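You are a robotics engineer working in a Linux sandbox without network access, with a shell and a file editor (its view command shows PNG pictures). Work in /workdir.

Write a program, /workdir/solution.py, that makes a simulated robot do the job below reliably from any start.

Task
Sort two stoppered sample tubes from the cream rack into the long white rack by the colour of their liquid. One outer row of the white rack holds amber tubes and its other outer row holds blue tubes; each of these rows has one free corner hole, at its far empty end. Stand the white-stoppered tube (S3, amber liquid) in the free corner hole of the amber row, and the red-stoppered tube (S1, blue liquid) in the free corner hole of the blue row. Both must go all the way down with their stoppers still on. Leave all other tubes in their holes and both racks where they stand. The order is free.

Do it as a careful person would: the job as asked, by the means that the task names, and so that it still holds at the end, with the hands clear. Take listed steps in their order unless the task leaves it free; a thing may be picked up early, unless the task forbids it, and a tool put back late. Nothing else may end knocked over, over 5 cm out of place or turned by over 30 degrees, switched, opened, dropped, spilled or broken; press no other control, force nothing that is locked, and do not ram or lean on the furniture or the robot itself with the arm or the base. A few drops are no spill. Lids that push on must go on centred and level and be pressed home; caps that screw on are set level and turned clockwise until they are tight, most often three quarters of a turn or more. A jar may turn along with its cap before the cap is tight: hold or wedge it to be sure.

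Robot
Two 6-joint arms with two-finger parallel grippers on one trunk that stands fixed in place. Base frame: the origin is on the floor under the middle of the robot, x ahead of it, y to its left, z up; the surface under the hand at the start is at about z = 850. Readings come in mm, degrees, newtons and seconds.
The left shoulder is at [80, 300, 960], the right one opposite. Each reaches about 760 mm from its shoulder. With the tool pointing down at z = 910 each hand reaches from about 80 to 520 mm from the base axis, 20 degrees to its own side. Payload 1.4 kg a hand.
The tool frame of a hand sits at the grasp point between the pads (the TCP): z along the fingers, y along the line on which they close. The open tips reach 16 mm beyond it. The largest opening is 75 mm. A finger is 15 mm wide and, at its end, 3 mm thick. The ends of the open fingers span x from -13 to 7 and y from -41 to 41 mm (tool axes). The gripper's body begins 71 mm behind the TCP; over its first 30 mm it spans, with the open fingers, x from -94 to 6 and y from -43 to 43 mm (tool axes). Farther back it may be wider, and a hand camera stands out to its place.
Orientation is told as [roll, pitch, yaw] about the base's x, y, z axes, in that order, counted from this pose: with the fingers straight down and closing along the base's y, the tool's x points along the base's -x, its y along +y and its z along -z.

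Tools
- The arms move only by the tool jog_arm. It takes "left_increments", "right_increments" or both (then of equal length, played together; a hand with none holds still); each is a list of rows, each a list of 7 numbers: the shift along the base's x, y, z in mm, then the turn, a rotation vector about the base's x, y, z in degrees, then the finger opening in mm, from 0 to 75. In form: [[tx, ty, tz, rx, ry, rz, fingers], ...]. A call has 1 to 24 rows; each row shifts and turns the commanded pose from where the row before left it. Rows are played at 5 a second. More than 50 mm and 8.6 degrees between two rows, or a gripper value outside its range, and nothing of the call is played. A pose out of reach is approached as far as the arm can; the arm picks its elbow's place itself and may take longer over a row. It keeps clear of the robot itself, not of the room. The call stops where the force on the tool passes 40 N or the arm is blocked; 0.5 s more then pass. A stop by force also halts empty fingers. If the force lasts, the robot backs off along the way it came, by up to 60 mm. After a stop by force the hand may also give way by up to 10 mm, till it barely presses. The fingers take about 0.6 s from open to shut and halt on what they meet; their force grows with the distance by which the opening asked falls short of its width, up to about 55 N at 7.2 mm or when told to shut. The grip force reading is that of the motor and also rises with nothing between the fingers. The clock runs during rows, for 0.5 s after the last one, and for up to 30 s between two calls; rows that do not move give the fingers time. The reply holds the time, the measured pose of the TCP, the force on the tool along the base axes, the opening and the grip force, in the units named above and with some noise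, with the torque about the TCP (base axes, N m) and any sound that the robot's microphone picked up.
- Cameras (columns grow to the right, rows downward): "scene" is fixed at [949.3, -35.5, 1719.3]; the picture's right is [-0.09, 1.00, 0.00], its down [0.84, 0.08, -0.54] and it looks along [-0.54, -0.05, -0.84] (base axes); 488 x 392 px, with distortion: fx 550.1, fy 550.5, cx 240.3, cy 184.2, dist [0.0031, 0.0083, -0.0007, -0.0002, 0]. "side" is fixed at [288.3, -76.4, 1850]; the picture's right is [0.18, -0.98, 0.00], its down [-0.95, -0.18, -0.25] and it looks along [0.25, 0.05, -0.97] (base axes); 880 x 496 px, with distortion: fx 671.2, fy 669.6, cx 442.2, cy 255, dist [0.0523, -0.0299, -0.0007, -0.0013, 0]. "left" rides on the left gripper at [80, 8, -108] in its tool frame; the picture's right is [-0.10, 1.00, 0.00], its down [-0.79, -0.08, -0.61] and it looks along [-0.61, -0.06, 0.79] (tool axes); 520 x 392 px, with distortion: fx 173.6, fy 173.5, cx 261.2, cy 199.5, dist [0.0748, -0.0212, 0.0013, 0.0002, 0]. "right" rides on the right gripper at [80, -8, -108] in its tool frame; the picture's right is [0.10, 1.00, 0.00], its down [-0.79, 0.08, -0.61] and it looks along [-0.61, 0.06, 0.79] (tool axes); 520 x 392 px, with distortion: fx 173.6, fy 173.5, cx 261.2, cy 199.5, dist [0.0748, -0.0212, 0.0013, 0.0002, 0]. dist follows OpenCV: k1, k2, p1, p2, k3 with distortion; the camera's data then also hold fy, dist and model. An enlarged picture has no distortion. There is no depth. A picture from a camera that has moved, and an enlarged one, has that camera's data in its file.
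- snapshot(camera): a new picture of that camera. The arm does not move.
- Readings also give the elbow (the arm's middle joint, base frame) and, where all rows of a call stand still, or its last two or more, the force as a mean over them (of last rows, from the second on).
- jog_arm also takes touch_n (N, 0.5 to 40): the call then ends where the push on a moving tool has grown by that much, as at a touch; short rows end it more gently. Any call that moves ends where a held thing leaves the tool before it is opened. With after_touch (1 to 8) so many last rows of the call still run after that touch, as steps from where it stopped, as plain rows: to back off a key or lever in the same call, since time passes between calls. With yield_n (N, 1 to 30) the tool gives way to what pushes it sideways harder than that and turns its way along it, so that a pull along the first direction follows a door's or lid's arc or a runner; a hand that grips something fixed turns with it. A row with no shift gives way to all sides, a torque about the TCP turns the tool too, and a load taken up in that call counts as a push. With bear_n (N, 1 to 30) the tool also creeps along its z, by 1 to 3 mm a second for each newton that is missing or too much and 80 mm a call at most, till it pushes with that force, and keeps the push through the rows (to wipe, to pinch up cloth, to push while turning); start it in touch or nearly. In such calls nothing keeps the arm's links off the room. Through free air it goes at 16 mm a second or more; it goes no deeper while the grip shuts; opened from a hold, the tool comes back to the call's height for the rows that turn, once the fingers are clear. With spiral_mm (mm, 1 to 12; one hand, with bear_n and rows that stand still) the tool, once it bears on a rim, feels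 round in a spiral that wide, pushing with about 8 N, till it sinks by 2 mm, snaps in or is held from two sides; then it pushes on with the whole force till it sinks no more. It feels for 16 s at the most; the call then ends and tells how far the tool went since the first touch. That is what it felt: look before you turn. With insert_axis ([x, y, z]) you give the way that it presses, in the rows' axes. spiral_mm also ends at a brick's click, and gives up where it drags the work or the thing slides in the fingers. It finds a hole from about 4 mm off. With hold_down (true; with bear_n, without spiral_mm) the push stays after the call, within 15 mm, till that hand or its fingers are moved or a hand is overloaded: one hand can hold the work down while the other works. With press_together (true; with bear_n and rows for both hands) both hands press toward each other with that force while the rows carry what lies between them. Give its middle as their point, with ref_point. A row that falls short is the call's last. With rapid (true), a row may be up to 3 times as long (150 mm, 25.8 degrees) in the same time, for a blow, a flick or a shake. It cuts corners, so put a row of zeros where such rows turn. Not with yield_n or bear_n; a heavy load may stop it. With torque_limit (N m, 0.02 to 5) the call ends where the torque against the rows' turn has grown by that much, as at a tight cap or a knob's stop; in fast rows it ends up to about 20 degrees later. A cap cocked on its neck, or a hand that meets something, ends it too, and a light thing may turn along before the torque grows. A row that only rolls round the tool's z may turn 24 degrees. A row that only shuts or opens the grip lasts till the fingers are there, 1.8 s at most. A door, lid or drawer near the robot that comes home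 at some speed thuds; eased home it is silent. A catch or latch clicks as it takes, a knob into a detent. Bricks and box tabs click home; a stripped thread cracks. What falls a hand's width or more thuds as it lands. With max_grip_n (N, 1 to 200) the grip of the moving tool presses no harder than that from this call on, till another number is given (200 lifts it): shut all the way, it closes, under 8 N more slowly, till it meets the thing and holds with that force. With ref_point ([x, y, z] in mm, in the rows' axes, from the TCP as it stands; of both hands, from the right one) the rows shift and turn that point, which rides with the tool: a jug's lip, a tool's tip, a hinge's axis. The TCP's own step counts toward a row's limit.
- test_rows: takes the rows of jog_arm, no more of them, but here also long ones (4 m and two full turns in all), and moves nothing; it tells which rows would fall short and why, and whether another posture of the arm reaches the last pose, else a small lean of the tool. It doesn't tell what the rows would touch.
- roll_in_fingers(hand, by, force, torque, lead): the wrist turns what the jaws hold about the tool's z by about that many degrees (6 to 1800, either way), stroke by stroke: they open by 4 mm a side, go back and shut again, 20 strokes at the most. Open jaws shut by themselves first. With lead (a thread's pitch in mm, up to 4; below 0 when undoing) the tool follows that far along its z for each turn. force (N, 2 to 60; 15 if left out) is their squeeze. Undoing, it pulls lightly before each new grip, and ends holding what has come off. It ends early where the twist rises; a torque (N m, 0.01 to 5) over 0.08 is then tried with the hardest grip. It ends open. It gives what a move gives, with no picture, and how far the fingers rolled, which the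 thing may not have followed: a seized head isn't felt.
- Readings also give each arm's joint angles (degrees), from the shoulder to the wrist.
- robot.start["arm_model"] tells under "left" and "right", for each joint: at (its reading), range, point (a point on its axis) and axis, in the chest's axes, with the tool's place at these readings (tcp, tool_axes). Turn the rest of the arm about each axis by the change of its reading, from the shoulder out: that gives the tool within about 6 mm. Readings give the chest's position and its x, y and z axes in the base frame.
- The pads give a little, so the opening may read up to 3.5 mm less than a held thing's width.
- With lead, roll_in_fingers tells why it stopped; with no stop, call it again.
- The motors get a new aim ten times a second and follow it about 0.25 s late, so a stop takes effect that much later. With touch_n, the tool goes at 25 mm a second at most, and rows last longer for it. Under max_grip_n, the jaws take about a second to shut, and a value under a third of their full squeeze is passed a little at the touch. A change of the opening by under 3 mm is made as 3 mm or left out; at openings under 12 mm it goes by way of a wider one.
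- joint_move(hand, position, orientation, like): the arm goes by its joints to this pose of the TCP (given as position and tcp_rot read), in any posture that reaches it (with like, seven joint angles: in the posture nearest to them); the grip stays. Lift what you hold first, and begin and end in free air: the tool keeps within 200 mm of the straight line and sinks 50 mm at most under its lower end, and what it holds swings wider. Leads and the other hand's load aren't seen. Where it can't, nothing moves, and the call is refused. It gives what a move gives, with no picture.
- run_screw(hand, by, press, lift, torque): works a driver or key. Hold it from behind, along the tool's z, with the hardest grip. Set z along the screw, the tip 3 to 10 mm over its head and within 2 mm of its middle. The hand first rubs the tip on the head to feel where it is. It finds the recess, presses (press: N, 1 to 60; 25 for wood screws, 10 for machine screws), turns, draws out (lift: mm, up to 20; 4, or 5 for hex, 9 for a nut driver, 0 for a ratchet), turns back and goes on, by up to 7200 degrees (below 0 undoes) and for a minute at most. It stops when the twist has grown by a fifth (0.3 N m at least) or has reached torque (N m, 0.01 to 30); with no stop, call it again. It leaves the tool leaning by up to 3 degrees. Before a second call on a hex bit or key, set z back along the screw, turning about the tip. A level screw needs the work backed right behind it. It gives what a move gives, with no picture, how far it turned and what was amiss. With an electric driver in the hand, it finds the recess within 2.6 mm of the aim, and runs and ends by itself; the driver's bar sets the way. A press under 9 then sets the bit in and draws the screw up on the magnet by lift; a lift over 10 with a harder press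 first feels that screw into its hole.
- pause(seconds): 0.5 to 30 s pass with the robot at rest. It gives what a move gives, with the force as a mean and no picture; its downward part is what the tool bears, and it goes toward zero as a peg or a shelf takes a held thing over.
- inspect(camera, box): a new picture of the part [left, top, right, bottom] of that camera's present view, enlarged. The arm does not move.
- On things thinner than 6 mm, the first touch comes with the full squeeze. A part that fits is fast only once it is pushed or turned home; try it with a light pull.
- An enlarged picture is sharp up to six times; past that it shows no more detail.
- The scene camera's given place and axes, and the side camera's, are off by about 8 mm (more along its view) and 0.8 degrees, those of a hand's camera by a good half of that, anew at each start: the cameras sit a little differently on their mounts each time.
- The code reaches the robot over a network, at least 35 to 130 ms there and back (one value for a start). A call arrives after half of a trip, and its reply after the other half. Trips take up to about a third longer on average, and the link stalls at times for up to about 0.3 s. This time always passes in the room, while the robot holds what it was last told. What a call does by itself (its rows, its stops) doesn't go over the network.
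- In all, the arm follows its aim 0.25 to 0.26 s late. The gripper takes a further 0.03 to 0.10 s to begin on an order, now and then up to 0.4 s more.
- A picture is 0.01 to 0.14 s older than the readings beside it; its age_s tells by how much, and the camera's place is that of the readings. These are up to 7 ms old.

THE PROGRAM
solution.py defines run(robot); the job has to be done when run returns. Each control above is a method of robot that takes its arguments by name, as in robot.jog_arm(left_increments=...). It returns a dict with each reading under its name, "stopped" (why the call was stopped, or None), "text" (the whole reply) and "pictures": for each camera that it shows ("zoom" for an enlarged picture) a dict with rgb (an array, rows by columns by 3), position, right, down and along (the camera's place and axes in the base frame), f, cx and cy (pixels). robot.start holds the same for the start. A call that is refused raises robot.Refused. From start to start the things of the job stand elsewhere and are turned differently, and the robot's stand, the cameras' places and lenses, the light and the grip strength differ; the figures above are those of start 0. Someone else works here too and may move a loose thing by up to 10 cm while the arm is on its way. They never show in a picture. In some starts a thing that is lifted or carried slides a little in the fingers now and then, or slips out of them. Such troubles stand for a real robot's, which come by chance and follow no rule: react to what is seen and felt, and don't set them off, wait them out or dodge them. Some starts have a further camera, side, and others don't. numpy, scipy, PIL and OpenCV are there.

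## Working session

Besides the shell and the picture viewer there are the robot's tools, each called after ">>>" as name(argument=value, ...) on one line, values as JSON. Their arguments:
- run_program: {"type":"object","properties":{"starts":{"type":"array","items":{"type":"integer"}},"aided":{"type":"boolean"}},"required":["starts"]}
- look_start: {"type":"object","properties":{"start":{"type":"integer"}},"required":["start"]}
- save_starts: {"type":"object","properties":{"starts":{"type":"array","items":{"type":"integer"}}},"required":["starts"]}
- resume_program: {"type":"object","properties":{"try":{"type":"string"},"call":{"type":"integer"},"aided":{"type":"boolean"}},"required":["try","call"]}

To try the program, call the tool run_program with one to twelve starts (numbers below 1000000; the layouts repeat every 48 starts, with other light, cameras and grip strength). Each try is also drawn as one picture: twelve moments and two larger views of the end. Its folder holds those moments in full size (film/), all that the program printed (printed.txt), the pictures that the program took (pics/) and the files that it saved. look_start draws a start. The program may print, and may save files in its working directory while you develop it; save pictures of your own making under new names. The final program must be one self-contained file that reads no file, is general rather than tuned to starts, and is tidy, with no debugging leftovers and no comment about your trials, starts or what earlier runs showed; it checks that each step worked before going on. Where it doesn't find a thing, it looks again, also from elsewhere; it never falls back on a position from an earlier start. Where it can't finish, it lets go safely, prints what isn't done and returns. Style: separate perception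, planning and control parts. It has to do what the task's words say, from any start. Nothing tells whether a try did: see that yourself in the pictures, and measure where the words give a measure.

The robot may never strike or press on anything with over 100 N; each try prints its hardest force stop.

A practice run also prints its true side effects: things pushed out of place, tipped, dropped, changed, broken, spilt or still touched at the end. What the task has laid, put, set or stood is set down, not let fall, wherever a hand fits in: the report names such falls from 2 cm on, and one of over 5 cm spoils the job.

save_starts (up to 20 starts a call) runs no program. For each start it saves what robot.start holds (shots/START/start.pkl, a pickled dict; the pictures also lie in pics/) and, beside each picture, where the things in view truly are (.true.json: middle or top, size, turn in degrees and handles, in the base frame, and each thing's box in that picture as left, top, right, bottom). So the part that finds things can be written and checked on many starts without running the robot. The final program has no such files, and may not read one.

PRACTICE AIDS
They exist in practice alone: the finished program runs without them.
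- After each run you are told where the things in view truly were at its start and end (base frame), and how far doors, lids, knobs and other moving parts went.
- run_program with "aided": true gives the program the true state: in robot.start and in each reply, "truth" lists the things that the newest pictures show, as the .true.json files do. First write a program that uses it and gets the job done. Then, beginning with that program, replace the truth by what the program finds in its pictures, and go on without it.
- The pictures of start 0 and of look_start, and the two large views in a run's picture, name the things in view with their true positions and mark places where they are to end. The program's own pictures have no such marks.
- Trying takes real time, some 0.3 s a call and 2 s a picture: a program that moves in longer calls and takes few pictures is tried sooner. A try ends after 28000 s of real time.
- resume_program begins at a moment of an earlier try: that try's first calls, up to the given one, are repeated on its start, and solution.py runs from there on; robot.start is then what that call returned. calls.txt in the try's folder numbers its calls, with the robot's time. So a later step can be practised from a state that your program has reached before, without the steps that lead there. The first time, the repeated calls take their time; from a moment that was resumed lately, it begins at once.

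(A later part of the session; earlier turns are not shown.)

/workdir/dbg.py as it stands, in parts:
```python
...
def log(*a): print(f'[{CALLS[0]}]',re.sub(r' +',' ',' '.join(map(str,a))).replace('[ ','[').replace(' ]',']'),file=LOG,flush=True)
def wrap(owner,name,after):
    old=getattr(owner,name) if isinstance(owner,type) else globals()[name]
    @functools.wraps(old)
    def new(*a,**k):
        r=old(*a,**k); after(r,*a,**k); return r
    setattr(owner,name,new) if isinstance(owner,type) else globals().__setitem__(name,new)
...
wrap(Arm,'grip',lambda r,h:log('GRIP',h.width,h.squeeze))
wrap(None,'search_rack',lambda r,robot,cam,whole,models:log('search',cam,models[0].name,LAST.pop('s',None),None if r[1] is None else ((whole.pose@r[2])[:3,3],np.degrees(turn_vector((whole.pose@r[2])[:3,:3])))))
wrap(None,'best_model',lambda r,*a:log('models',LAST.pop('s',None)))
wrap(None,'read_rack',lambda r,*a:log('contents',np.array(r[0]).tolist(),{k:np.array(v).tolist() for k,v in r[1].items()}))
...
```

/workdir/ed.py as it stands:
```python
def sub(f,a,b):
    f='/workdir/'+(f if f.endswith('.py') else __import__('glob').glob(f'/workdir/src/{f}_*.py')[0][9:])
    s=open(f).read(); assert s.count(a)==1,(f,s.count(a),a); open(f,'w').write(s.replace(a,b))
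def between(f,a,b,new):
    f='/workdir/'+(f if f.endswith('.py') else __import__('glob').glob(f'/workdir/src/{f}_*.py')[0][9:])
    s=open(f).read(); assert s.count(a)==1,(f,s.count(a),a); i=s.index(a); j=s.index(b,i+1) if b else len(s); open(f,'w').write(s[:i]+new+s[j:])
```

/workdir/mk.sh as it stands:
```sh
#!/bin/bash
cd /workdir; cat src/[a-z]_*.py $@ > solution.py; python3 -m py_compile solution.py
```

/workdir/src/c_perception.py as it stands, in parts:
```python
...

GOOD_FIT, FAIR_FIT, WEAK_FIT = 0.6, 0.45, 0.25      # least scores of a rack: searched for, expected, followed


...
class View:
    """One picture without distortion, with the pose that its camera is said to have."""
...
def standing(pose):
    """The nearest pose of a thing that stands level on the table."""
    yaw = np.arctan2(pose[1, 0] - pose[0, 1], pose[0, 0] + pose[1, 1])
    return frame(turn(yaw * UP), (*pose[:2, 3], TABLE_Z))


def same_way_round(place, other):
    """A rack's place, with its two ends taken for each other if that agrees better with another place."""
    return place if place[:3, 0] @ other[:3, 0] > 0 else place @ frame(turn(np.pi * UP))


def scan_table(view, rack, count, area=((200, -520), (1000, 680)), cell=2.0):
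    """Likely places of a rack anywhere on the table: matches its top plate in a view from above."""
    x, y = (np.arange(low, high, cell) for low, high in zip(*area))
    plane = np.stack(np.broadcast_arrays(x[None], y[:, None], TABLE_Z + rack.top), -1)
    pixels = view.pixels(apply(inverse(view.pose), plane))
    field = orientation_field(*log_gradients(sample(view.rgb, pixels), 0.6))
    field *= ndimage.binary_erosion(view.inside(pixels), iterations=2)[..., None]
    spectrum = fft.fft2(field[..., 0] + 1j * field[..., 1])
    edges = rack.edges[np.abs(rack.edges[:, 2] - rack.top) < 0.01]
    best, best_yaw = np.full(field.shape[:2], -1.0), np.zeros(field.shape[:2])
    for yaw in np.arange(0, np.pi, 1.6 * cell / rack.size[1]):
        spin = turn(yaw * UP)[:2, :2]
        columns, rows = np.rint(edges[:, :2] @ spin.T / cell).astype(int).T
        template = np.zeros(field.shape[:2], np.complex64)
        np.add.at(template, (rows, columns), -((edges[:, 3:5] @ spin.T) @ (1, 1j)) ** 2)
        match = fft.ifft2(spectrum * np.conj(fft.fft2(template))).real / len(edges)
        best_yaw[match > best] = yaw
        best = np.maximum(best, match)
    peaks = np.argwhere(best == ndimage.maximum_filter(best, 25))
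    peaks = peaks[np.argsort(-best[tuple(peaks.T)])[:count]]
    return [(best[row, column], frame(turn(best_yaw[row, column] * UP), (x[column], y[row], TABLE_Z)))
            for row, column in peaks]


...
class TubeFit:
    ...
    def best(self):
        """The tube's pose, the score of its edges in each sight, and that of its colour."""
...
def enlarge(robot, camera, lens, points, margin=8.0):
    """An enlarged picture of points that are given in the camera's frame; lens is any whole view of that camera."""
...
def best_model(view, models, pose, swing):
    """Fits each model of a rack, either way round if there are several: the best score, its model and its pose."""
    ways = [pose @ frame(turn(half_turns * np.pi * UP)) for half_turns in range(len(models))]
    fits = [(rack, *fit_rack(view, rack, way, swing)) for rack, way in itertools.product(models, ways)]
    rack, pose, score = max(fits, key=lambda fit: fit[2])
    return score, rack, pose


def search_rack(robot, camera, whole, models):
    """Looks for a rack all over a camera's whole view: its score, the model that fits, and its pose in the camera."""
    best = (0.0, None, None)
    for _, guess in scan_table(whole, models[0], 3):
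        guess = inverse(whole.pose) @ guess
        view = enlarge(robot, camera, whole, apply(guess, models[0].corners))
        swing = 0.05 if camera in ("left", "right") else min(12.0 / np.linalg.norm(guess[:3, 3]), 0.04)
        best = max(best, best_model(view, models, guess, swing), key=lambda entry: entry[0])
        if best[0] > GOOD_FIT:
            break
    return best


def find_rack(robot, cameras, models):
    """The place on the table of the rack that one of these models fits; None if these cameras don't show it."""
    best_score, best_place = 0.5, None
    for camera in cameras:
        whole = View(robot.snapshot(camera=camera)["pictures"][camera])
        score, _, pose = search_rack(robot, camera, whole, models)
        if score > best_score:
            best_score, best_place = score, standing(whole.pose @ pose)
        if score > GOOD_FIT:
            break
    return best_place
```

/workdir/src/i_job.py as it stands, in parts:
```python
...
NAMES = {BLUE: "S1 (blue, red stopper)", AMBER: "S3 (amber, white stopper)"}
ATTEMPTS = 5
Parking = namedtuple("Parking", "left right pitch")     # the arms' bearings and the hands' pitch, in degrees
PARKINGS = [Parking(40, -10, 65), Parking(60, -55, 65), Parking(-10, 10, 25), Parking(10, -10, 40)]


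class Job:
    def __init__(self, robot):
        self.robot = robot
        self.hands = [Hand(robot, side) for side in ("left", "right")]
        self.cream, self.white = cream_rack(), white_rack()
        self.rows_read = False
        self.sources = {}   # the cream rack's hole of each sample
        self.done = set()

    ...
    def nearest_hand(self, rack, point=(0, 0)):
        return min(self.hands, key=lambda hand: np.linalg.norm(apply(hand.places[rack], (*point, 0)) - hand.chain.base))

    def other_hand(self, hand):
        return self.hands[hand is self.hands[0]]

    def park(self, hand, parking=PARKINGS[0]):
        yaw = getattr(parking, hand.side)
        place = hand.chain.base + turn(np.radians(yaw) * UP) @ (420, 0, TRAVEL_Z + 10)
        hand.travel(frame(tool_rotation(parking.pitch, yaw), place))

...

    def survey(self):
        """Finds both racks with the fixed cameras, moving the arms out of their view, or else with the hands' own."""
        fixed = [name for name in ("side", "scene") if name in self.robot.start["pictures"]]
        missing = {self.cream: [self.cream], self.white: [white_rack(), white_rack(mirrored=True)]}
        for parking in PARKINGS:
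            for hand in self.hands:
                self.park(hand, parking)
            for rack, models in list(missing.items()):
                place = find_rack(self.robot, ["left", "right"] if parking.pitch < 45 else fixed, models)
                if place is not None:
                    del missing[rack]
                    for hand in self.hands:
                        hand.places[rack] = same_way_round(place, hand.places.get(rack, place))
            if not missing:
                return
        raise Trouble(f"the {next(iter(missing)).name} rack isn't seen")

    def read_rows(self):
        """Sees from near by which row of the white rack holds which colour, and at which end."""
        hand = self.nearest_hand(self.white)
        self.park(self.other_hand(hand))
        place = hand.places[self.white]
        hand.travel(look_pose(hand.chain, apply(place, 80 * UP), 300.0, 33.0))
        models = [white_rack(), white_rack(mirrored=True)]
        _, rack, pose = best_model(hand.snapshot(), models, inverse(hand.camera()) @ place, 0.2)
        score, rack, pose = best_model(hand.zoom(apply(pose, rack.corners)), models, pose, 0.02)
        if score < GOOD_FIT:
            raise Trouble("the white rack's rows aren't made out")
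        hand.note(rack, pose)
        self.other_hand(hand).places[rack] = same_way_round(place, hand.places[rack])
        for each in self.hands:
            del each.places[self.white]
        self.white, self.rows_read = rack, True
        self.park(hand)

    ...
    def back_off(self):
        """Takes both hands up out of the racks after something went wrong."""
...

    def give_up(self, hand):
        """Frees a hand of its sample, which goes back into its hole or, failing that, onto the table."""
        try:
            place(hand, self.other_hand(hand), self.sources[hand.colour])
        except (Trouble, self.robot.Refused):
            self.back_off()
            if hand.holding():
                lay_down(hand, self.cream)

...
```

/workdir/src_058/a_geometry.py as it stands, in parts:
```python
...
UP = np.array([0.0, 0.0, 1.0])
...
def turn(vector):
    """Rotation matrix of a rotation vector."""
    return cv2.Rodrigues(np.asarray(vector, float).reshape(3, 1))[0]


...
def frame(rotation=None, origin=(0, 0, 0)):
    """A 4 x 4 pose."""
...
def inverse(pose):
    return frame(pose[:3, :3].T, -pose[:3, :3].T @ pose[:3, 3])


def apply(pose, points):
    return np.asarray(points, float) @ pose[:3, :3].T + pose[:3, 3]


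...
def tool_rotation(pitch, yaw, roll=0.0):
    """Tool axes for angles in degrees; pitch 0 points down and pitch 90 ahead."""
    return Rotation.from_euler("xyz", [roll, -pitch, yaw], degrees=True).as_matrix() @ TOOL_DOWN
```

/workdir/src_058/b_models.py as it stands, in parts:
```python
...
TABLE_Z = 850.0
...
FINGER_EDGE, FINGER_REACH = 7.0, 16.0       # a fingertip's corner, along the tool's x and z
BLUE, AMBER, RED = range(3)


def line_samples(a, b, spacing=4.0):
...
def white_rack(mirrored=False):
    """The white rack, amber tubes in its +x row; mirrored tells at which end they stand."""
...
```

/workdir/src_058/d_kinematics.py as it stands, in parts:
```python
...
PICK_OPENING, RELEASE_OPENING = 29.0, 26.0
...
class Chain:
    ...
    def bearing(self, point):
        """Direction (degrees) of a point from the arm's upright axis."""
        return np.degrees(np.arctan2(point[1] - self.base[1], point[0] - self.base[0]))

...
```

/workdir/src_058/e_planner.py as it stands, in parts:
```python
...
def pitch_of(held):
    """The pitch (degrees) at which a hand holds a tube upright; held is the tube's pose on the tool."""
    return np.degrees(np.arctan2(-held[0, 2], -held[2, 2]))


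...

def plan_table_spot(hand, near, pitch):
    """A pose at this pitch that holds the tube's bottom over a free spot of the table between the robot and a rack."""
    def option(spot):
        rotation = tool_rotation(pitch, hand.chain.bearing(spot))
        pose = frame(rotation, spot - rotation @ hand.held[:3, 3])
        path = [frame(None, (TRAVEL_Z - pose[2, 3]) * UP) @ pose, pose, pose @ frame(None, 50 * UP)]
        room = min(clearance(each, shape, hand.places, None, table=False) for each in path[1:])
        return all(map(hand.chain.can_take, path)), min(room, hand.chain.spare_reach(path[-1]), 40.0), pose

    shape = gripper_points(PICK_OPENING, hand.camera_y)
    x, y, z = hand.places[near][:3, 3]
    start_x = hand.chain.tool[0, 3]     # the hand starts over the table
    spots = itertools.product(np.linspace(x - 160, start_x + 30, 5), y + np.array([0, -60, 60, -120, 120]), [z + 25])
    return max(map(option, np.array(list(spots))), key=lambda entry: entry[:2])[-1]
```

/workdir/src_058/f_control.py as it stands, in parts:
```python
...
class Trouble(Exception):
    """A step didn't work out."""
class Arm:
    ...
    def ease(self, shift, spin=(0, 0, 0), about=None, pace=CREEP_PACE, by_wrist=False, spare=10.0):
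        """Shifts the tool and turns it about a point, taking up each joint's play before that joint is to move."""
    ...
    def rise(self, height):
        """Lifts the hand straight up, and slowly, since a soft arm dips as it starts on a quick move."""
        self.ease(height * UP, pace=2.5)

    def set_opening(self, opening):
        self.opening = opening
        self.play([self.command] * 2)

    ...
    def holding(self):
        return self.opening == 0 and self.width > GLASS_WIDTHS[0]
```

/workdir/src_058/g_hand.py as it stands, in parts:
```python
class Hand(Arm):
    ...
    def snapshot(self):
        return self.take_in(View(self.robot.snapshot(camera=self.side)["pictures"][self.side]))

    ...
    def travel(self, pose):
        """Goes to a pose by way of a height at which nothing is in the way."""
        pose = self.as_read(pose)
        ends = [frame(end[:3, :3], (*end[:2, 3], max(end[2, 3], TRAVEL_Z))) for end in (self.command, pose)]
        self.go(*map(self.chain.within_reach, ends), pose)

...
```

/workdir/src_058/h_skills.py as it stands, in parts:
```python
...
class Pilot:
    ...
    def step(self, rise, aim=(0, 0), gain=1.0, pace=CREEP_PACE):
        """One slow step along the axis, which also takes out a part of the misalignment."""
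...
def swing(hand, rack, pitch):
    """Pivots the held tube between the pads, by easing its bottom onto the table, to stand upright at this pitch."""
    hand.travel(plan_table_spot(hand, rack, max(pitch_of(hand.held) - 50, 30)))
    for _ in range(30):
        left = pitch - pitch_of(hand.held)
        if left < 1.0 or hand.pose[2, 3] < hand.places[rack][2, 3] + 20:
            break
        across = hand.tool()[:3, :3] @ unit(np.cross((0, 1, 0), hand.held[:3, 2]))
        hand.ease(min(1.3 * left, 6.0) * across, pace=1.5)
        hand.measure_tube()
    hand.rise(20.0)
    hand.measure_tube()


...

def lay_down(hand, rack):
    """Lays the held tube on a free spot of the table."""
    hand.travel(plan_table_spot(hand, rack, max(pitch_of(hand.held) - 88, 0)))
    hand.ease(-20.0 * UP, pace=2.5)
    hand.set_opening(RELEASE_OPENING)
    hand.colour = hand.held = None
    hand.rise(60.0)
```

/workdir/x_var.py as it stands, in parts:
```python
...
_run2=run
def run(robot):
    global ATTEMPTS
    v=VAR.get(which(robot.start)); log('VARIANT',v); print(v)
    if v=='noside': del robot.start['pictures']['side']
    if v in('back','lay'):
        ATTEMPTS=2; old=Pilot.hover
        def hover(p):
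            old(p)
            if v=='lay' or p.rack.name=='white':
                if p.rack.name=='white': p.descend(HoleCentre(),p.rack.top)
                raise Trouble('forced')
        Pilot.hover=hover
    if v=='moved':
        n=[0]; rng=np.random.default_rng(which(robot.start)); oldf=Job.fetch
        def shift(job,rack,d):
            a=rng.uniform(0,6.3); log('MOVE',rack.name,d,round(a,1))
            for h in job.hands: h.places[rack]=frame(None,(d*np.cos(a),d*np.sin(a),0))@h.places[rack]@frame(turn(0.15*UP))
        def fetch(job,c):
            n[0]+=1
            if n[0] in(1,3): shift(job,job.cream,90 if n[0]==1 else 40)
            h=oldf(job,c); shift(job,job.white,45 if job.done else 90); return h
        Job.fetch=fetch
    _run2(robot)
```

```bash
cd /workdir && python3 - <<'E'
from ed import *
sub('c','''GOOD_FIT, FAIR_FIT, WEAK_FIT = 0.6, 0.45, 0.25      # least scores of a rack: searched for, expected, followed
''','''# least scores of a rack: found anywhere on the table, searched for near by, expected, and followed
SURE_FIT, GOOD_FIT, FAIR_FIT, WEAK_FIT = 0.65, 0.6, 0.45, 0.25
''')
between('c','def search_rack(',None,'''def find_rack(robot, cameras, models):
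    """The place on the table of the rack that one of these models fits; None if these cameras don't show it."""
    for camera in cameras:
        whole = View(robot.snapshot(camera=camera)["pictures"][camera])
        for guess in scan_table(whole, models[0], 3):
            guess = inverse(whole.pose) @ guess
            view = enlarge(robot, camera, whole, apply(guess, models[0].corners))
            swing = 0.05 if camera in HANDS else min(12.0 / np.linalg.norm(guess[:3, 3]), 0.04)
            score, _, pose = best_model(view, models, guess, swing)
            if score > SURE_FIT:
                return standing(whole.pose @ pose)
    return None
''')
sub('c','''    return [(best[row, column], frame(turn(best_yaw[row, column] * UP), (x[column], y[row], TABLE_Z)))
            for row, column in peaks]''','''    return [frame(turn(best_yaw[row, column] * UP), (x[column], y[row], TABLE_Z)) for row, column in peaks]''')
sub('b','BLUE, AMBER, RED = range(3)\n','BLUE, AMBER, RED = range(3)\nHANDS = ("left", "right")\n')
sub('i','for side in ("left", "right")]','for side in HANDS]')
sub('i','["left", "right"] if parking.pitch < 45 else fixed','HANDS if parking.pitch < 45 else fixed')
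sub('i','''PARKINGS = [Parking(40, -10, 65), Parking(60, -55, 65), Parking(-10, 10, 25), Parking(10, -10, 40)]
''','''AT_REST = Parking(40, -10, 65)
FOR_SURVEY = [Parking(60, -55, 65), AT_REST, Parking(-10, 10, 25), Parking(10, -10, 40), Parking(-20, 20, 35)]
''')
sub('i','parking=PARKINGS[0]','parking=AT_REST')
between('i','    def survey(self):','    def read_rows','''    def survey(self):
        """Finds both racks with the fixed cameras, the arms out of their way, or else with the hands' cameras."""
        fixed = [name for name in ("side", "scene") if name in self.robot.start["pictures"]]
        missing = {self.cream: [self.cream], self.white: [white_rack(), white_rack(mirrored=True)]}
        for parking in FOR_SURVEY:
            for hand in self.hands:
                self.park(hand, parking)
            for rack, models in list(missing.items()):
                place = find_rack(self.robot, HANDS if parking.pitch < 45 else fixed, models)
                if place is not None:
                    del missing[rack]
                    for hand in self.hands:
                        hand.places[rack] = same_way_round(place, hand.places.get(rack, place))
            if not missing:
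                break
        else:
            raise Trouble(f"the {next(iter(missing)).name} rack isn't seen")
        for hand in self.hands:
            self.park(hand)

''')
sub('i','''        hand = self.nearest_hand(self.white)
        self.park(self.other_hand(hand))
''','''        hand = self.nearest_hand(self.white)
''')
between('dbg.py',"wrap(None,'search_rack'","wrap(None,'best_model'","wrap(None,'find_rack',lambda r,robot,cams,models:log('search',cams,models[0].name,None if r is None else r[:3,3]))\n")
E
grep -n "" /dev/null; ls runs/058_start4/film | head -20; tail -12 runs/058_start4/log.txt | cut -c1-200; tail -8 runs/058_start31/log.txt | cut -c1-200; cat runs/058_start31/printed.txt
```

```text
00_0s.png
01_19s.png
02_38s.png
03_58s.png
04_79s.png
05_97s.png
06_121s.png
07_144s.png
08_175s.png
09_209s.png
10_251s.png
11_281s.png
[230] C -5.2 g dz -4.8 z 6.9 off [-0.2 -1.] g [-0.4 -0.7] tip [-0.2 -1.] aim [0 0] in [-11. -5.1 83.1] sp 143 sq 6.3 low 0 [81. 88.] [86 81]
[234]  tube [75. 87.] 0.98 moved tip [-0. -0. 0.] top [-0. -0. 0.]
[234] C -3.3 g dz -4.4 z 2.6 off [-0.3 -0.9] g [-0.4 -0.6] tip [-0.3 -0.9] aim [0 0] in [-11. -5.1 83.1] sp 144 sq 6.5 low 0 [75. 87.] [82 81]
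[234] << hover None
[234] TROUBLE forced None
[236] C 6.0 g dz 6.7 z 8.7 off [0.9 -0.6] g [0.7 -0.7] tip [0.9 -0.6] aim [0 0] in [-11. -5.1 83.1] sp 142 sq 6.7 [75. 87.] [87]
[236] << draw_out None
[238] >> lay_down
[239] TEXT right hand out of reach, approached as far as the arm can: row 13 (row 13: joint 4 at its end (1 is at the shoulder); short by 9.0 mm and 3.0 degrees)
[241] TEXT heard: thud, thud
[243] << lay_down None
[246] real 447
[284] TROUBLE forced None
[286] C 6.0 g dz 6.5 z 8.2 off [-0.7 0.3] g [-0.4 0.3] tip [-0.7 0.3] aim [0 0] in [-10.2 -0. 87.6] sp 195 sq 4.9 [62. 92.] [79]
[286] << draw_out None
[287] >> lay_down
[288] TEXT left hand out of reach, approached as far as the arm can: row 14 (row 14: joint 4 at its end (1 is at the shoulder); short by 13.0 mm and 4.0 degrees)
[290] TEXT heard: thud, thud
[293] << lay_down None
[295] real 576
lay
forced
forced
S1 (blue, red stopper) is NOT in its hole
S3 (amber, white stopper) is NOT in its hole
```

```bash
cd /workdir && python3 - <<'E'
from ed import *
sub('e','''def plan_table_spot(hand, near, pitch):
    """A pose at this pitch that holds the tube's bottom over a free spot of the table between the robot and a rack."""
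    def option(spot):
        rotation = tool_rotation(pitch, hand.chain.bearing(spot))
''','''def plan_table_spot(hand, near):
    """A pose that holds the tube aslant, its bottom over a free spot of the table between the robot and a rack."""
    def option(spot):
        rotation = tool_rotation(max(pitch_of(hand.held) - 50, 30), hand.chain.bearing(spot))
''')
sub('h','plan_table_spot(hand, rack, max(pitch_of(hand.held) - 50, 30))','plan_table_spot(hand, rack)')
between('h','def lay_down(',None,'''def lay_down(hand, rack):
    """Lays the held tube on the table near a rack: its bottom lands first, and it pivots till the fingers touch."""
    hand.travel(plan_table_spot(hand, rack))
    for _ in range(30):
        height = hand.pose[2, 3]
        hand.ease(-5.0 * UP, pace=1.5)
        if height - hand.pose[2, 3] < 1.5 and height < hand.places[rack][2, 3] + 35:
            break
    else:
        raise Trouble("the fingers don't come down to the table")
    hand.set_opening(RELEASE_OPENING)
    hand.robot.pause(seconds=2.0)       # the tube comes to rest between the fingers
    hand.colour = hand.held = None
    hand.rise(60.0)
''')
between('i','    def give_up(','def run(robot)','''    def attempt(self, step, *arguments):
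        """Whether a step works out; where it doesn't, says why and backs off."""
        try:
            step(*arguments)
            return True
        except (Trouble, self.robot.Refused) as trouble:
            print(trouble)
            with contextlib.suppress(Trouble, self.robot.Refused):
                self.back_off()
            return False

    def run(self):
        for _ in range(ATTEMPTS):
            if self.attempt(self.work):
                break
        for hand in self.hands:     # a sample that can't be delivered goes back into its hole, or onto the table
            if hand.holding():
                self.attempt(place, hand, self.other_hand(hand), self.sources[hand.colour])
            if hand.holding():
                self.attempt(lay_down, hand, self.white)
        for hand in self.hands:
            self.attempt(self.park, hand)
        for colour, name in NAMES.items():
            print(name, "is in its hole" if colour in self.done else "is NOT in its hole")


''')
between('x_var.py','VAR=','_run2',"VAR={23:'noside',38:'noside',16:'noside',4:'lay',31:'lay',9:'lay',3:'nofixed',8:'nofixed'}\n")
sub('x_var.py',"    if v in('back','lay'):","    if v=='nofixed': del robot.start['pictures']['side'],robot.start['pictures']['scene']\n    if v in('back','lay'):")
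E
./mk.sh dbg.py x_var.py
```

```text
(no output)
```

>>> run_program(starts=[4,31,9,23,38,16,3,8])

```text
start 4: the program ran to its end; ended at 340 s after 278 calls; force stops 0; side effects: none; picture: runs/060_start4/film.png
truly, at the start (base frame, mm): sample tube middle [437.0, 77.0, 905.0], turned -90.0 degrees; white rack back row hole 15 top [647.0, -283.0, 887.0], turned -90.0 degrees; sample tube middle [437.0, 129.0, 905.0], turned -90.0 degrees; white rack front row hole 1 top [581.0, -71.0, 887.0], turned -90.0 degrees; tube stopper middle [437.0, 129.0, 957.0], turned -90.0 degrees; glass test tube middle [583.0, -283.0, 937.0], turned -90.0 degrees; glass test tube middle [583.0, -268.0, 937.0], turned -90.0 degrees; glass test tube middle [583.0, -253.0, 937.0], turned -90.0 degrees; glass test tube middle [583.0, -238.0, 937.0], turned -90.0 degrees; glass test tube middle [582.0, -222.0, 937.0], turned -90.0 degrees; glass test tube middle [462.0, 102.0, 905.0], turned -90.0 degrees; glass test tube middle [582.0, -207.0, 937.0], turned -90.0 degrees; glass test tube middle [582.0, -192.0, 937.0], turned -90.0 degrees; tube stopper middle [437.0, 77.0, 957.0], turned -90.0 degrees; cream tube rack middle [450.0, 63.0, 881.0], turned -90.0 degrees; white test tube rack middle [614.0, -168.0, 908.0], turned -90.0 degrees
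truly, at the end (base frame, mm): sample tube middle [437.0, 77.0, 905.0], turned -90.0 degrees; white rack back row hole 15 top [647.0, -283.0, 887.0], turned -90.0 degrees; sample tube middle [464.0, -287.0, 856.0], turned -89.0 degrees; white rack front row hole 1 top [581.0, -71.0, 887.0], turned -90.0 degrees; glass test tube middle [583.0, -283.0, 937.0], turned -90.0 degrees; glass test tube middle [583.0, -268.0, 937.0], turned -90.0 degrees; glass test tube middle [583.0, -253.0, 937.0], turned -90.0 degrees; glass test tube middle [583.0, -238.0, 937.0], turned -90.0 degrees; glass test tube middle [582.0, -222.0, 937.0], turned -90.0 degrees; glass test tube middle [582.0, -207.0, 937.0], turned -90.0 degrees; tube stopper middle [516.0, -287.0, 857.0], turned -89.0 degrees; glass test tube middle [582.0, -192.0, 937.0], turned -90.0 degrees; vortex mixer speed dial middle [578.0, 648.0, 883.0], turned to 0.0 degrees (shut 0.0, open 140.0); controller power switch middle [637.0, -544.0, 913.0], turned to -9.0 degrees (shut -9.0, open 9.0); vortex mixer mode dial middle [578.0, 703.0, 883.0], turned to 50.0 degrees (shut 0.0, open 100.0); glass test tube middle [647.0, -176.0, 937.0], turned -90.0 degrees
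truly, parts that move: vortex mixer speed dial turns from 0 (shut) to 140 (open) degrees: 0 at the start, 0 to 0 on the way, 0 at the end; controller reset button slides from 0 (shut) to 2 (open) mm: -0 at the start, -0 to -0 on the way, -0 at the end; controller test button slides from 0 (shut) to 2 (open) mm: -0 at the start, -0 to -0 on the way, -0 at the end; controller power switch turns from -9 (shut) to 9 (open) degrees: -9 at the start, -9 to -9 on the way, -9 at the end; colorimeter filter dial turns from 0 (shut) to 110 (open) degrees: 0 at the start, 0 to 0 on the way, 0 at the end; vortex mixer cup slides from 0 (shut) to 3 (open) mm: -0 at the start, -0 to -0 on the way, -0 at the end; vortex mixer mode dial turns from 0 (shut) to 100 (open) degrees: 50 at the start, 50 to 50 on the way, 50 at the end; red emergency stop slides from 0 (shut) to 6 (open) mm: 0 at the start, 0 to 0 on the way, 0 at the end
lay
forced
forced
forced
S1 (blue, red stopper) is NOT in its hole
S3 (amber, white stopper) is NOT in its hole

start 31: the program ran to its end; ended at 178 s after 138 calls; force stops 0; side effects: sample was dropped, not set down; picture: runs/060_start31/film.png
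truly, at the start (base frame, mm): sample tube middle [574.0, 254.0, 905.0], turned -90.0 degrees; white rack back row hole 15 top [784.0, -106.0, 887.0], turned -90.0 degrees; sample tube middle [574.0, 306.0, 905.0], turned -90.0 degrees; white rack front row hole 1 top [718.0, 106.0, 887.0], turned -90.0 degrees; tube stopper middle [574.0, 306.0, 957.0], turned -90.0 degrees; tube stopper middle [574.0, 254.0, 957.0], turned -90.0 degrees; cream tube rack middle [587.0, 240.0, 881.0], turned -90.0 degrees; glass test tube middle [599.0, 279.0, 905.0], turned -90.0 degrees; glass test tube middle [599.0, 228.0, 905.0], turned -90.0 degrees; blank tube middle [574.0, 176.0, 905.0], turned -90.0 degrees; controller power switch middle [637.0, -544.0, 913.0], turned to -9.0 degrees (shut -9.0, open 9.0); glass test tube middle [720.0, -106.0, 937.0], turned -90.0 degrees; glass test tube middle [720.0, -91.0, 937.0], turned -90.0 degrees; controller test button middle [635.0, -609.0, 909.0], slid to -0.0 (shut 0.0, open 2.0); vortex mixer speed dial middle [578.0, 648.0, 883.0], turned to 0.0 degrees (shut 0.0, open 140.0); glass test tube middle [720.0, -76.0, 937.0], turned -90.0 degrees
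truly, at the end (base frame, mm): sample tube middle [572.0, 254.0, 905.0], turned -89.0 degrees; white rack back row hole 15 top [784.0, -106.0, 887.0], turned -90.0 degrees; sample tube middle [671.0, 282.0, 856.0], turned -23.0 degrees; white rack front row hole 1 top [718.0, 106.0, 887.0], turned -90.0 degrees; controller power switch middle [637.0, -544.0, 913.0], turned to -9.0 degrees (shut -9.0, open 9.0); vortex mixer speed dial middle [578.0, 648.0, 883.0], turned to 0.0 degrees (shut 0.0, open 140.0); vortex mixer mode dial middle [578.0, 703.0, 883.0], turned to 50.0 degrees (shut 0.0, open 100.0); controller test button middle [635.0, -609.0, 909.0], slid to -0.0 (shut 0.0, open 2.0); vortex mixer cup middle [677.0, 675.0, 951.0], slid to -0.0 (shut 0.0, open 3.0); vortex mixer middle [665.0, 675.0, 893.0], turned -90.0 degrees; controller reset button middle [633.0, -654.0, 909.0], slid to -0.0 (shut 0.0, open 2.0); tube stopper middle [572.0, 255.0, 957.0], turned -89.0 degrees; glass test tube middle [720.0, -106.0, 937.0], turned -90.0 degrees; colorimeter filter dial middle [614.0, 834.0, 921.0], turned to 0.0 degrees (shut 0.0, open 110.0); colorimeter power switch middle [579.0, 830.0, 881.0], turned to -9.0 degrees (shut -9.0, open 9.0); glass test tube middle [720.0, -91.0, 937.0], turned -90.0 degrees
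truly, parts that move: controller power switch turns from -9 (shut) to 9 (open) degrees: -9 at the start, -9 to -9 on the way, -9 at the end; controller test button slides from 0 (shut) to 2 (open) mm: -0 at the start, -0 to -0 on the way, -0 at the end; vortex mixer speed dial turns from 0 (shut) to 140 (open) degrees: 0 at the start, 0 to 0 on the way, 0 at the end; vortex mixer mode dial turns from 0 (shut) to 100 (open) degrees: 50 at the start, 50 to 50 on the way, 50 at the end; controller reset button slides from 0 (shut) to 2 (open) mm: -0 at the start, -0 to -0 on the way, -0 at the end; colorimeter power switch turns from -9 (shut) to 9 (open) degrees: -9 at the start, -9 to -9 on the way, -9 at the end; colorimeter filter dial turns from 0 (shut) to 110 (open) degrees: 0 at the start, 0 to 0 on the way, 0 at the end; vortex mixer cup slides from 0 (shut) to 3 (open) mm: -0 at the start, -0 to -0 on the way, -0 at the end
lay
forced
the left arm was stopped: stopped in row 8 (left hand): the held thing left the tool; the commanded pose is now the measured one
S1 (blue, red stopper) is NOT in its hole
S3 (amber, white stopper) is NOT in its hole

start 9: the program ran to its end; ended at 333 s after 284 calls; force stops 0; side effects: sample is still touched; picture: runs/060_start9/film.png
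truly, at the start (base frame, mm): sample tube middle [383.0, 154.0, 905.0], turned -90.0 degrees; white rack back row hole 15 top [592.0, -206.0, 887.0], turned -90.0 degrees; sample tube middle [383.0, 206.0, 905.0], turned -90.0 degrees; white rack front row hole 1 top [526.0, 6.0, 887.0], turned -90.0 degrees; tube stopper middle [383.0, 206.0, 957.0], turned -90.0 degrees; glass test tube middle [408.0, 179.0, 905.0], turned -90.0 degrees; cream tube rack middle [396.0, 140.0, 881.0], turned -90.0 degrees; tube stopper middle [383.0, 154.0, 957.0], turned -90.0 degrees; glass test tube middle [528.0, -206.0, 937.0], turned -90.0 degrees; glass test tube middle [408.0, 128.0, 905.0], turned -90.0 degrees; glass test tube middle [528.0, -191.0, 937.0], turned -90.0 degrees; glass test tube middle [528.0, -176.0, 937.0], turned -90.0 degrees; glass test tube middle [528.0, -161.0, 937.0], turned -90.0 degrees; glass test tube middle [527.0, -145.0, 937.0], turned -90.0 degrees; glass test tube middle [527.0, -130.0, 937.0], turned -90.0 degrees; blank tube middle [383.0, 76.0, 905.0], turned -90.0 degrees
truly, at the end (base frame, mm): sample tube middle [383.0, 153.0, 905.0], turned -90.0 degrees; white rack back row hole 15 top [592.0, -206.0, 887.0], turned -90.0 degrees; sample tube middle [367.0, 549.0, 1048.0], turned -39.0 degrees; white rack front row hole 1 top [526.0, 6.0, 887.0], turned -90.0 degrees; tube stopper middle [376.0, 557.0, 1099.0], turned -39.0 degrees; glass test tube middle [528.0, -206.0, 937.0], turned -90.0 degrees; glass test tube middle [528.0, -191.0, 937.0], turned -90.0 degrees; glass test tube middle [528.0, -176.0, 937.0], turned -90.0 degrees; glass test tube middle [528.0, -161.0, 937.0], turned -90.0 degrees; vortex mixer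 speed dial middle [578.0, 548.0, 883.0], turned to 0.0 degrees (shut 0.0, open 140.0); glass test tube middle [527.0, -145.0, 937.0], turned -90.0 degrees; vortex mixer mode dial middle [578.0, 603.0, 883.0], turned to 50.0 degrees (shut 0.0, open 100.0); glass test tube middle [527.0, -130.0, 937.0], turned -90.0 degrees; glass test tube middle [527.0, -115.0, 937.0], turned -90.0 degrees; vortex mixer cup middle [677.0, 575.0, 951.0], slid to -0.0 (shut 0.0, open 3.0); glass test tube middle [592.0, -99.0, 937.0], turned -90.0 degrees
truly, parts that move: vortex mixer mode dial turns from 0 (shut) to 100 (open) degrees: 50 at the start, 50 to 50 on the way, 50 at the end; controller power switch turns from -9 (shut) to 9 (open) degrees: -9 at the start, -9 to -9 on the way, -9 at the end; vortex mixer speed dial turns from 0 (shut) to 140 (open) degrees: 0 at the start, 0 to 0 on the way, 0 at the end; vortex mixer cup slides from 0 (shut) to 3 (open) mm: -0 at the start, -0 to -0 on the way, -0 at the end; colorimeter filter dial turns from 0 (shut) to 110 (open) degrees: 0 at the start, 0 to 0 on the way, 0 at the end; controller reset button slides from 0 (shut) to 2 (open) mm: -0 at the start, -0 to -0 on the way, -0 at the end; controller mode selector turns from 0 (shut) to 60 (open) degrees: 0 at the start, 0 to 0 on the way, 0 at the end; colorimeter lid turns from 0 (shut) to 100 (open) degrees: -0 at the start, -0 to -0 on the way, -0 at the end
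lay
forced
forced
forced
the fingers don't come down to the table
S1 (blue, red stopper) is NOT in its hole
S3 (amber, white stopper) is NOT in its hole

start 23: the program ran to its end; ended at 372 s after 350 calls; force stops 0; side effects: none; picture: runs/060_start23/film.png
truly, at the start (base frame, mm): sample tube middle [432.0, 254.0, 905.0], turned -90.0 degrees; white rack back row hole 15 top [642.0, -106.0, 887.0], turned -90.0 degrees; sample tube middle [432.0, 306.0, 905.0], turned -90.0 degrees; white rack front row hole 1 top [576.0, 106.0, 887.0], turned -90.0 degrees; tube stopper middle [432.0, 306.0, 957.0], turned -90.0 degrees; cream tube rack middle [445.0, 240.0, 881.0], turned -90.0 degrees; glass test tube middle [457.0, 279.0, 905.0], turned -90.0 degrees; tube stopper middle [432.0, 254.0, 957.0], turned -90.0 degrees; glass test tube middle [457.0, 228.0, 905.0], turned -90.0 degrees; blank tube middle [432.0, 176.0, 905.0], turned -90.0 degrees; glass test tube middle [578.0, -106.0, 937.0], turned -90.0 degrees; glass test tube middle [578.0, -91.0, 937.0], turned -90.0 degrees; glass test tube middle [578.0, -76.0, 937.0], turned -90.0 degrees; glass test tube middle [578.0, -61.0, 937.0], turned -90.0 degrees; glass test tube middle [577.0, -45.0, 937.0], turned -90.0 degrees; glass test tube middle [577.0, -30.0, 937.0], turned -90.0 degrees
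truly, at the end (base frame, mm): sample tube middle [641.0, -107.0, 937.0], turned -123.0 degrees; white rack back row hole 15 top [642.0, -106.0, 887.0], turned -90.0 degrees; sample tube middle [577.0, 106.0, 937.0], turned -95.0 degrees; white rack front row hole 1 top [576.0, 106.0, 887.0], turned -90.0 degrees; tube stopper middle [640.0, -107.0, 989.0], turned -123.0 degrees; glass test tube middle [578.0, -106.0, 937.0], turned -90.0 degrees; controller power switch middle [687.0, -544.0, 913.0], turned to -9.0 degrees (shut -9.0, open 9.0); glass test tube middle [578.0, -91.0, 937.0], turned -90.0 degrees; glass test tube middle [578.0, -76.0, 937.0], turned -90.0 degrees; vortex mixer speed dial middle [628.0, 648.0, 883.0], turned to 0.0 degrees (shut 0.0, open 140.0); glass test tube middle [578.0, -61.0, 937.0], turned -90.0 degrees; vortex mixer mode dial middle [628.0, 703.0, 883.0], turned to 50.0 degrees (shut 0.0, open 100.0); glass test tube middle [456.0, 281.0, 905.0], turned -90.0 degrees; controller test button middle [685.0, -609.0, 909.0], slid to -0.0 (shut 0.0, open 2.0); glass test tube middle [577.0, -45.0, 937.0], turned -90.0 degrees; glass test tube middle [577.0, -30.0, 937.0], turned -90.0 degrees
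truly, parts that move: controller power switch turns from -9 (shut) to 9 (open) degrees: -9 at the start, -9 to -9 on the way, -9 at the end; controller reset button slides from 0 (shut) to 2 (open) mm: -0 at the start, -0 to -0 on the way, -0 at the end; controller test button slides from 0 (shut) to 2 (open) mm: -0 at the start, -0 to -0 on the way, -0 at the end; vortex mixer speed dial turns from 0 (shut) to 140 (open) degrees: 0 at the start, 0 to 0 on the way, 0 at the end; vortex mixer mode dial turns from 0 (shut) to 100 (open) degrees: 50 at the start, 50 to 50 on the way, 50 at the end; vortex mixer cup slides from 0 (shut) to 3 (open) mm: -0 at the start, -0 to -0 on the way, -0 at the end
noside
S1 (blue, red stopper) is in its hole
S3 (amber, white stopper) is in its hole

start 38: the program ran to its end; ended at 362 s after 340 calls; force stops 0; side effects: none; picture: runs/060_start38/film.png
truly, at the start (base frame, mm): sample tube middle [437.0, 161.0, 905.0], turned -90.0 degrees; sample tube middle [437.0, 213.0, 905.0], turned -90.0 degrees; white rack front row hole 1 top [581.0, 13.0, 887.0], turned -90.0 degrees; tube stopper middle [437.0, 213.0, 957.0], turned -90.0 degrees; glass test tube middle [462.0, 186.0, 905.0], turned -90.0 degrees; tube stopper middle [437.0, 161.0, 957.0], turned -90.0 degrees; cream tube rack middle [450.0, 147.0, 881.0], turned -90.0 degrees; glass test tube middle [462.0, 135.0, 905.0], turned -90.0 degrees; glass test tube middle [583.0, -199.0, 937.0], turned -90.0 degrees; blank tube middle [437.0, 83.0, 905.0], turned -90.0 degrees; glass test tube middle [583.0, -184.0, 937.0], turned -90.0 degrees; glass test tube middle [583.0, -169.0, 937.0], turned -90.0 degrees; glass test tube middle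 [583.0, -154.0, 937.0], turned -90.0 degrees; glass test tube middle [582.0, -138.0, 937.0], turned -90.0 degrees; glass test tube middle [582.0, -123.0, 937.0], turned -90.0 degrees; vortex mixer speed dial middle [578.0, 498.0, 883.0], turned to 0.0 degrees (shut 0.0, open 140.0)
truly, at the end (base frame, mm): sample tube middle [646.0, -198.0, 937.0], turned -109.0 degrees; white rack back row hole 15 top [647.0, -199.0, 887.0], turned -90.0 degrees; sample tube middle [582.0, 14.0, 937.0], turned -79.0 degrees; white rack front row hole 1 top [581.0, 13.0, 887.0], turned -90.0 degrees; glass test tube middle [583.0, -199.0, 937.0], turned -90.0 degrees; tube stopper middle [646.0, -198.0, 989.0], turned -109.0 degrees; glass test tube middle [583.0, -184.0, 937.0], turned -90.0 degrees; glass test tube middle [583.0, -169.0, 937.0], turned -90.0 degrees; glass test tube middle [583.0, -154.0, 937.0], turned -90.0 degrees; glass test tube middle [582.0, -138.0, 937.0], turned -90.0 degrees; vortex mixer mode dial middle [578.0, 553.0, 883.0], turned to 50.0 degrees (shut 0.0, open 100.0); vortex mixer speed dial middle [578.0, 498.0, 883.0], turned to 0.0 degrees (shut 0.0, open 140.0); glass test tube middle [582.0, -123.0, 937.0], turned -90.0 degrees; glass test tube middle [582.0, -108.0, 937.0], turned -90.0 degrees; colorimeter filter dial middle [614.0, 684.0, 921.0], turned to 0.0 degrees (shut 0.0, open 110.0); colorimeter power switch middle [579.0, 680.0, 881.0], turned to -9.0 degrees (shut -9.0, open 9.0)
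truly, parts that move: vortex mixer speed dial turns from 0 (shut) to 140 (open) degrees: 0 at the start, 0 to 0 on the way, 0 at the end; colorimeter power switch turns from -9 (shut) to 9 (open) degrees: -9 at the start, -9 to -9 on the way, -9 at the end; colorimeter filter dial turns from 0 (shut) to 110 (open) degrees: 0 at the start, 0 to 0 on the way, 0 at the end; vortex mixer mode dial turns from 0 (shut) to 100 (open) degrees: 50 at the start, 50 to 50 on the way, 50 at the end; colorimeter read button slides from 0 (shut) to 2 (open) mm: -0 at the start, -0 to -0 on the way, -0 at the end; colorimeter zero button slides from 0 (shut) to 2 (open) mm: -0 at the start, -0 to -0 on the way, -0 at the end; block heater temperature dial turns from 0 (shut) to 110 (open) degrees: 0 at the start, 0 to 0 on the way, 0 at the end; vortex mixer cup slides from 0 (shut) to 3 (open) mm: -0 at the start, -0 to -0 on the way, -0 at the end
noside
S1 (blue, red stopper) is in its hole
S3 (amber, white stopper) is in its hole

start 16: the program ran to its end; ended at 443 s after 453 calls; force stops 0; side effects: none; picture: runs/060_start16/film.png
truly, at the start (base frame, mm): sample tube middle [437.0, 281.0, 905.0], turned -90.0 degrees; white rack back row hole 15 top [647.0, -79.0, 887.0], turned -90.0 degrees; sample tube middle [437.0, 333.0, 905.0], turned -90.0 degrees; white rack front row hole 1 top [581.0, 133.0, 887.0], turned -90.0 degrees; cream tube rack middle [450.0, 267.0, 881.0], turned -90.0 degrees; tube stopper middle [437.0, 281.0, 957.0], turned -90.0 degrees; tube stopper middle [437.0, 333.0, 957.0], turned -90.0 degrees; glass test tube middle [462.0, 306.0, 905.0], turned -90.0 degrees; glass test tube middle [462.0, 255.0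, 905.0], turned -90.0 degrees; blank tube middle [437.0, 203.0, 905.0], turned -90.0 degrees; glass test tube middle [583.0, -79.0, 937.0], turned -90.0 degrees; glass test tube middle [583.0, -64.0, 937.0], turned -90.0 degrees; glass test tube middle [583.0, -49.0, 937.0], turned -90.0 degrees; glass test tube middle [583.0, -34.0, 937.0], turned -90.0 degrees; glass test tube middle [582.0, -18.0, 937.0], turned -90.0 degrees; glass test tube middle [582.0, -3.0, 937.0], turned -90.0 degrees
truly, at the end (base frame, mm): sample tube middle [647.0, -79.0, 937.0], turned -121.0 degrees; white rack back row hole 15 top [647.0, -79.0, 887.0], turned -90.0 degrees; sample tube middle [581.0, 133.0, 937.0], turned -105.0 degrees; white rack front row hole 1 top [581.0, 133.0, 887.0], turned -90.0 degrees; vortex mixer speed dial middle [578.0, 598.0, 883.0], turned to 0.0 degrees (shut 0.0, open 140.0); vortex mixer mode dial middle [578.0, 653.0, 883.0], turned to 50.0 degrees (shut 0.0, open 100.0); vortex mixer cup middle [677.0, 625.0, 951.0], slid to -0.0 (shut 0.0, open 3.0); controller power switch middle [637.0, -594.0, 913.0], turned to -9.0 degrees (shut -9.0, open 9.0); glass test tube middle [460.0, 306.0, 905.0], turned -90.0 degrees; tube stopper middle [649.0, -79.0, 989.0], turned -121.0 degrees; glass test tube middle [583.0, -79.0, 937.0], turned -90.0 degrees; vortex mixer middle [665.0, 625.0, 893.0], turned -90.0 degrees; colorimeter filter dial middle [614.0, 784.0, 921.0], turned to 0.0 degrees (shut 0.0, open 110.0); colorimeter power switch middle [579.0, 780.0, 881.0], turned to -9.0 degrees (shut -9.0, open 9.0); glass test tube middle [583.0, -64.0, 937.0], turned -90.0 degrees; glass test tube middle [583.0, -49.0, 937.0], turned -90.0 degrees
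truly, parts that move: controller power switch turns from -9 (shut) to 9 (open) degrees: -9 at the start, -9 to -9 on the way, -9 at the end; vortex mixer mode dial turns from 0 (shut) to 100 (open) degrees: 50 at the start, 50 to 50 on the way, 50 at the end; vortex mixer speed dial turns from 0 (shut) to 140 (open) degrees: 0 at the start, 0 to 0 on the way, 0 at the end; colorimeter power switch turns from -9 (shut) to 9 (open) degrees: -9 at the start, -9 to -9 on the way, -9 at the end; colorimeter filter dial turns from 0 (shut) to 110 (open) degrees: 0 at the start, 0 to 0 on the way, 0 at the end; colorimeter read button slides from 0 (shut) to 2 (open) mm: -0 at the start, -0 to -0 on the way, -0 at the end; vortex mixer cup slides from 0 (shut) to 3 (open) mm: -0 at the start, -0 to -0 on the way, -0 at the end
noside
S1 (blue, red stopper) is in its hole
S3 (amber, white stopper) is in its hole

start 3: the program ran to its end; ended at 348 s after 314 calls; force stops 0; side effects: none; picture: runs/060_start3/film.png
truly, at the start (base frame, mm): sample tube middle [533.0, 204.0, 905.0], turned -90.0 degrees; white rack back row hole 15 top [743.0, -156.0, 887.0], turned -90.0 degrees; sample tube middle [533.0, 256.0, 905.0], turned -90.0 degrees; white rack front row hole 1 top [677.0, 56.0, 887.0], turned -90.0 degrees; tube stopper middle [533.0, 256.0, 957.0], turned -90.0 degrees; glass test tube middle [558.0, 229.0, 905.0], turned -90.0 degrees; tube stopper middle [533.0, 204.0, 957.0], turned -90.0 degrees; cream tube rack middle [546.0, 190.0, 881.0], turned -90.0 degrees; glass test tube middle [558.0, 178.0, 905.0], turned -90.0 degrees; blank tube middle [533.0, 126.0, 905.0], turned -90.0 degrees; glass test tube middle [679.0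, -156.0, 937.0], turned -90.0 degrees; glass test tube middle [679.0, -141.0, 937.0], turned -90.0 degrees; glass test tube middle [679.0, -126.0, 937.0], turned -90.0 degrees; glass test tube middle [679.0, -111.0, 937.0], turned -90.0 degrees; vortex mixer speed dial middle [578.0, 598.0, 883.0], turned to 0.0 degrees (shut 0.0, open 140.0); glass test tube middle [678.0, -95.0, 937.0], turned -90.0 degrees
truly, at the end (base frame, mm): sample tube middle [742.0, -157.0, 937.0], turned -119.0 degrees; white rack back row hole 15 top [743.0, -156.0, 887.0], turned -90.0 degrees; sample tube middle [677.0, 56.0, 937.0], turned -99.0 degrees; white rack front row hole 1 top [677.0, 56.0, 887.0], turned -90.0 degrees; vortex mixer speed dial middle [578.0, 598.0, 883.0], turned to 0.0 degrees (shut 0.0, open 140.0); vortex mixer mode dial middle [578.0, 653.0, 883.0], turned to 50.0 degrees (shut 0.0, open 100.0); controller power switch middle [637.0, -594.0, 913.0], turned to -9.0 degrees (shut -9.0, open 9.0); glass test tube middle [679.0, -156.0, 937.0], turned -90.0 degrees; glass test tube middle [679.0, -141.0, 937.0], turned -90.0 degrees; vortex mixer cup middle [677.0, 625.0, 951.0], slid to -0.0 (shut 0.0, open 3.0); tube stopper middle [742.0, -157.0, 989.0], turned -119.0 degrees; glass test tube middle [679.0, -126.0, 937.0], turned -90.0 degrees; glass test tube middle [679.0, -111.0, 937.0], turned -90.0 degrees; vortex mixer middle [665.0, 625.0, 893.0], turned -90.0 degrees; glass test tube middle [678.0, -95.0, 937.0], turned -90.0 degrees; colorimeter filter dial middle [614.0, 784.0, 921.0], turned to 0.0 degrees (shut 0.0, open 110.0)
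truly, parts that move: vortex mixer speed dial turns from 0 (shut) to 140 (open) degrees: 0 at the start, 0 to 0 on the way, 0 at the end; controller power switch turns from -9 (shut) to 9 (open) degrees: -9 at the start, -9 to -9 on the way, -9 at the end; vortex mixer mode dial turns from 0 (shut) to 100 (open) degrees: 50 at the start, 50 to 50 on the way, 50 at the end; controller test button slides from 0 (shut) to 2 (open) mm: -0 at the start, -0 to -0 on the way, -0 at the end; colorimeter power switch turns from -9 (shut) to 9 (open) degrees: -9 at the start, -9 to -9 on the way, -9 at the end; colorimeter filter dial turns from 0 (shut) to 110 (open) degrees: 0 at the start, 0 to 0 on the way, 0 at the end; vortex mixer cup slides from 0 (shut) to 3 (open) mm: -0 at the start, -0 to -0 on the way, -0 at the end
nofixed
S1 (blue, red stopper) is in its hole
S3 (amber, white stopper) is in its hole

start 8: the program ran to its end; ended at 356 s after 341 calls; force stops 0; side effects: none; picture: runs/060_start8/film.png
truly, at the start (base frame, mm): sample tube middle [437.0, 156.0, 905.0], turned -90.0 degrees; white rack back row hole 15 top [647.0, -204.0, 887.0], turned -90.0 degrees; sample tube middle [437.0, 208.0, 905.0], turned -90.0 degrees; white rack front row hole 1 top [581.0, 8.0, 887.0], turned -90.0 degrees; tube stopper middle [437.0, 208.0, 957.0], turned -90.0 degrees; glass test tube middle [462.0, 181.0, 905.0], turned -90.0 degrees; tube stopper middle [437.0, 156.0, 957.0], turned -90.0 degrees; cream tube rack middle [450.0, 142.0, 881.0], turned -90.0 degrees; glass test tube middle [462.0, 130.0, 905.0], turned -90.0 degrees; glass test tube middle [583.0, -204.0, 937.0], turned -90.0 degrees; glass test tube middle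 [583.0, -189.0, 937.0], turned -90.0 degrees; blank tube middle [437.0, 78.0, 905.0], turned -90.0 degrees; glass test tube middle [583.0, -174.0, 937.0], turned -90.0 degrees; glass test tube middle [583.0, -159.0, 937.0], turned -90.0 degrees; glass test tube middle [582.0, -143.0, 937.0], turned -90.0 degrees; glass test tube middle [582.0, -128.0, 937.0], turned -90.0 degrees
truly, at the end (base frame, mm): sample tube middle [646.0, -204.0, 937.0], turned -132.0 degrees; white rack back row hole 15 top [647.0, -204.0, 887.0], turned -90.0 degrees; sample tube middle [582.0, 8.0, 937.0], turned -81.0 degrees; white rack front row hole 1 top [581.0, 8.0, 887.0], turned -90.0 degrees; tube stopper middle [645.0, -203.0, 989.0], turned -132.0 degrees; glass test tube middle [583.0, -204.0, 937.0], turned -90.0 degrees; glass test tube middle [583.0, -189.0, 937.0], turned -90.0 degrees; glass test tube middle [583.0, -174.0, 937.0], turned -90.0 degrees; glass test tube middle [583.0, -159.0, 937.0], turned -90.0 degrees; vortex mixer speed dial middle [578.0, 648.0, 883.0], turned to 0.0 degrees (shut 0.0, open 140.0); glass test tube middle [582.0, -143.0, 937.0], turned -90.0 degrees; controller power switch middle [637.0, -544.0, 913.0], turned to -9.0 degrees (shut -9.0, open 9.0); glass test tube middle [582.0, -128.0, 937.0], turned -90.0 degrees; vortex mixer mode dial middle [578.0, 703.0, 883.0], turned to 50.0 degrees (shut 0.0, open 100.0); glass test tube middle [582.0, -113.0, 937.0], turned -90.0 degrees; vortex mixer cup middle [677.0, 675.0, 951.0], slid to -0.0 (shut 0.0, open 3.0)
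truly, parts that move: vortex mixer speed dial turns from 0 (shut) to 140 (open) degrees: 0 at the start, 0 to 0 on the way, 0 at the end; vortex mixer mode dial turns from 0 (shut) to 100 (open) degrees: 50 at the start, 50 to 50 on the way, 50 at the end; controller reset button slides from 0 (shut) to 2 (open) mm: -0 at the start, -0 to -0 on the way, -0 at the end; controller test button slides from 0 (shut) to 2 (open) mm: -0 at the start, -0 to -0 on the way, -0 at the end; controller mode selector turns from 0 (shut) to 60 (open) degrees: 0 at the start, 0 to 0 on the way, 0 at the end; controller power switch turns from -9 (shut) to 9 (open) degrees: -9 at the start, -9 to -9 on the way, -9 at the end; colorimeter power switch turns from -9 (shut) to 9 (open) degrees: -9 at the start, -9 to -9 on the way, -9 at the end; colorimeter filter dial turns from 0 (shut) to 110 (open) degrees: 0 at the start, 0 to 0 on the way, 0 at the end
nofixed
S1 (blue, red stopper) is in its hole
S3 (amber, white stopper) is in its hole
```

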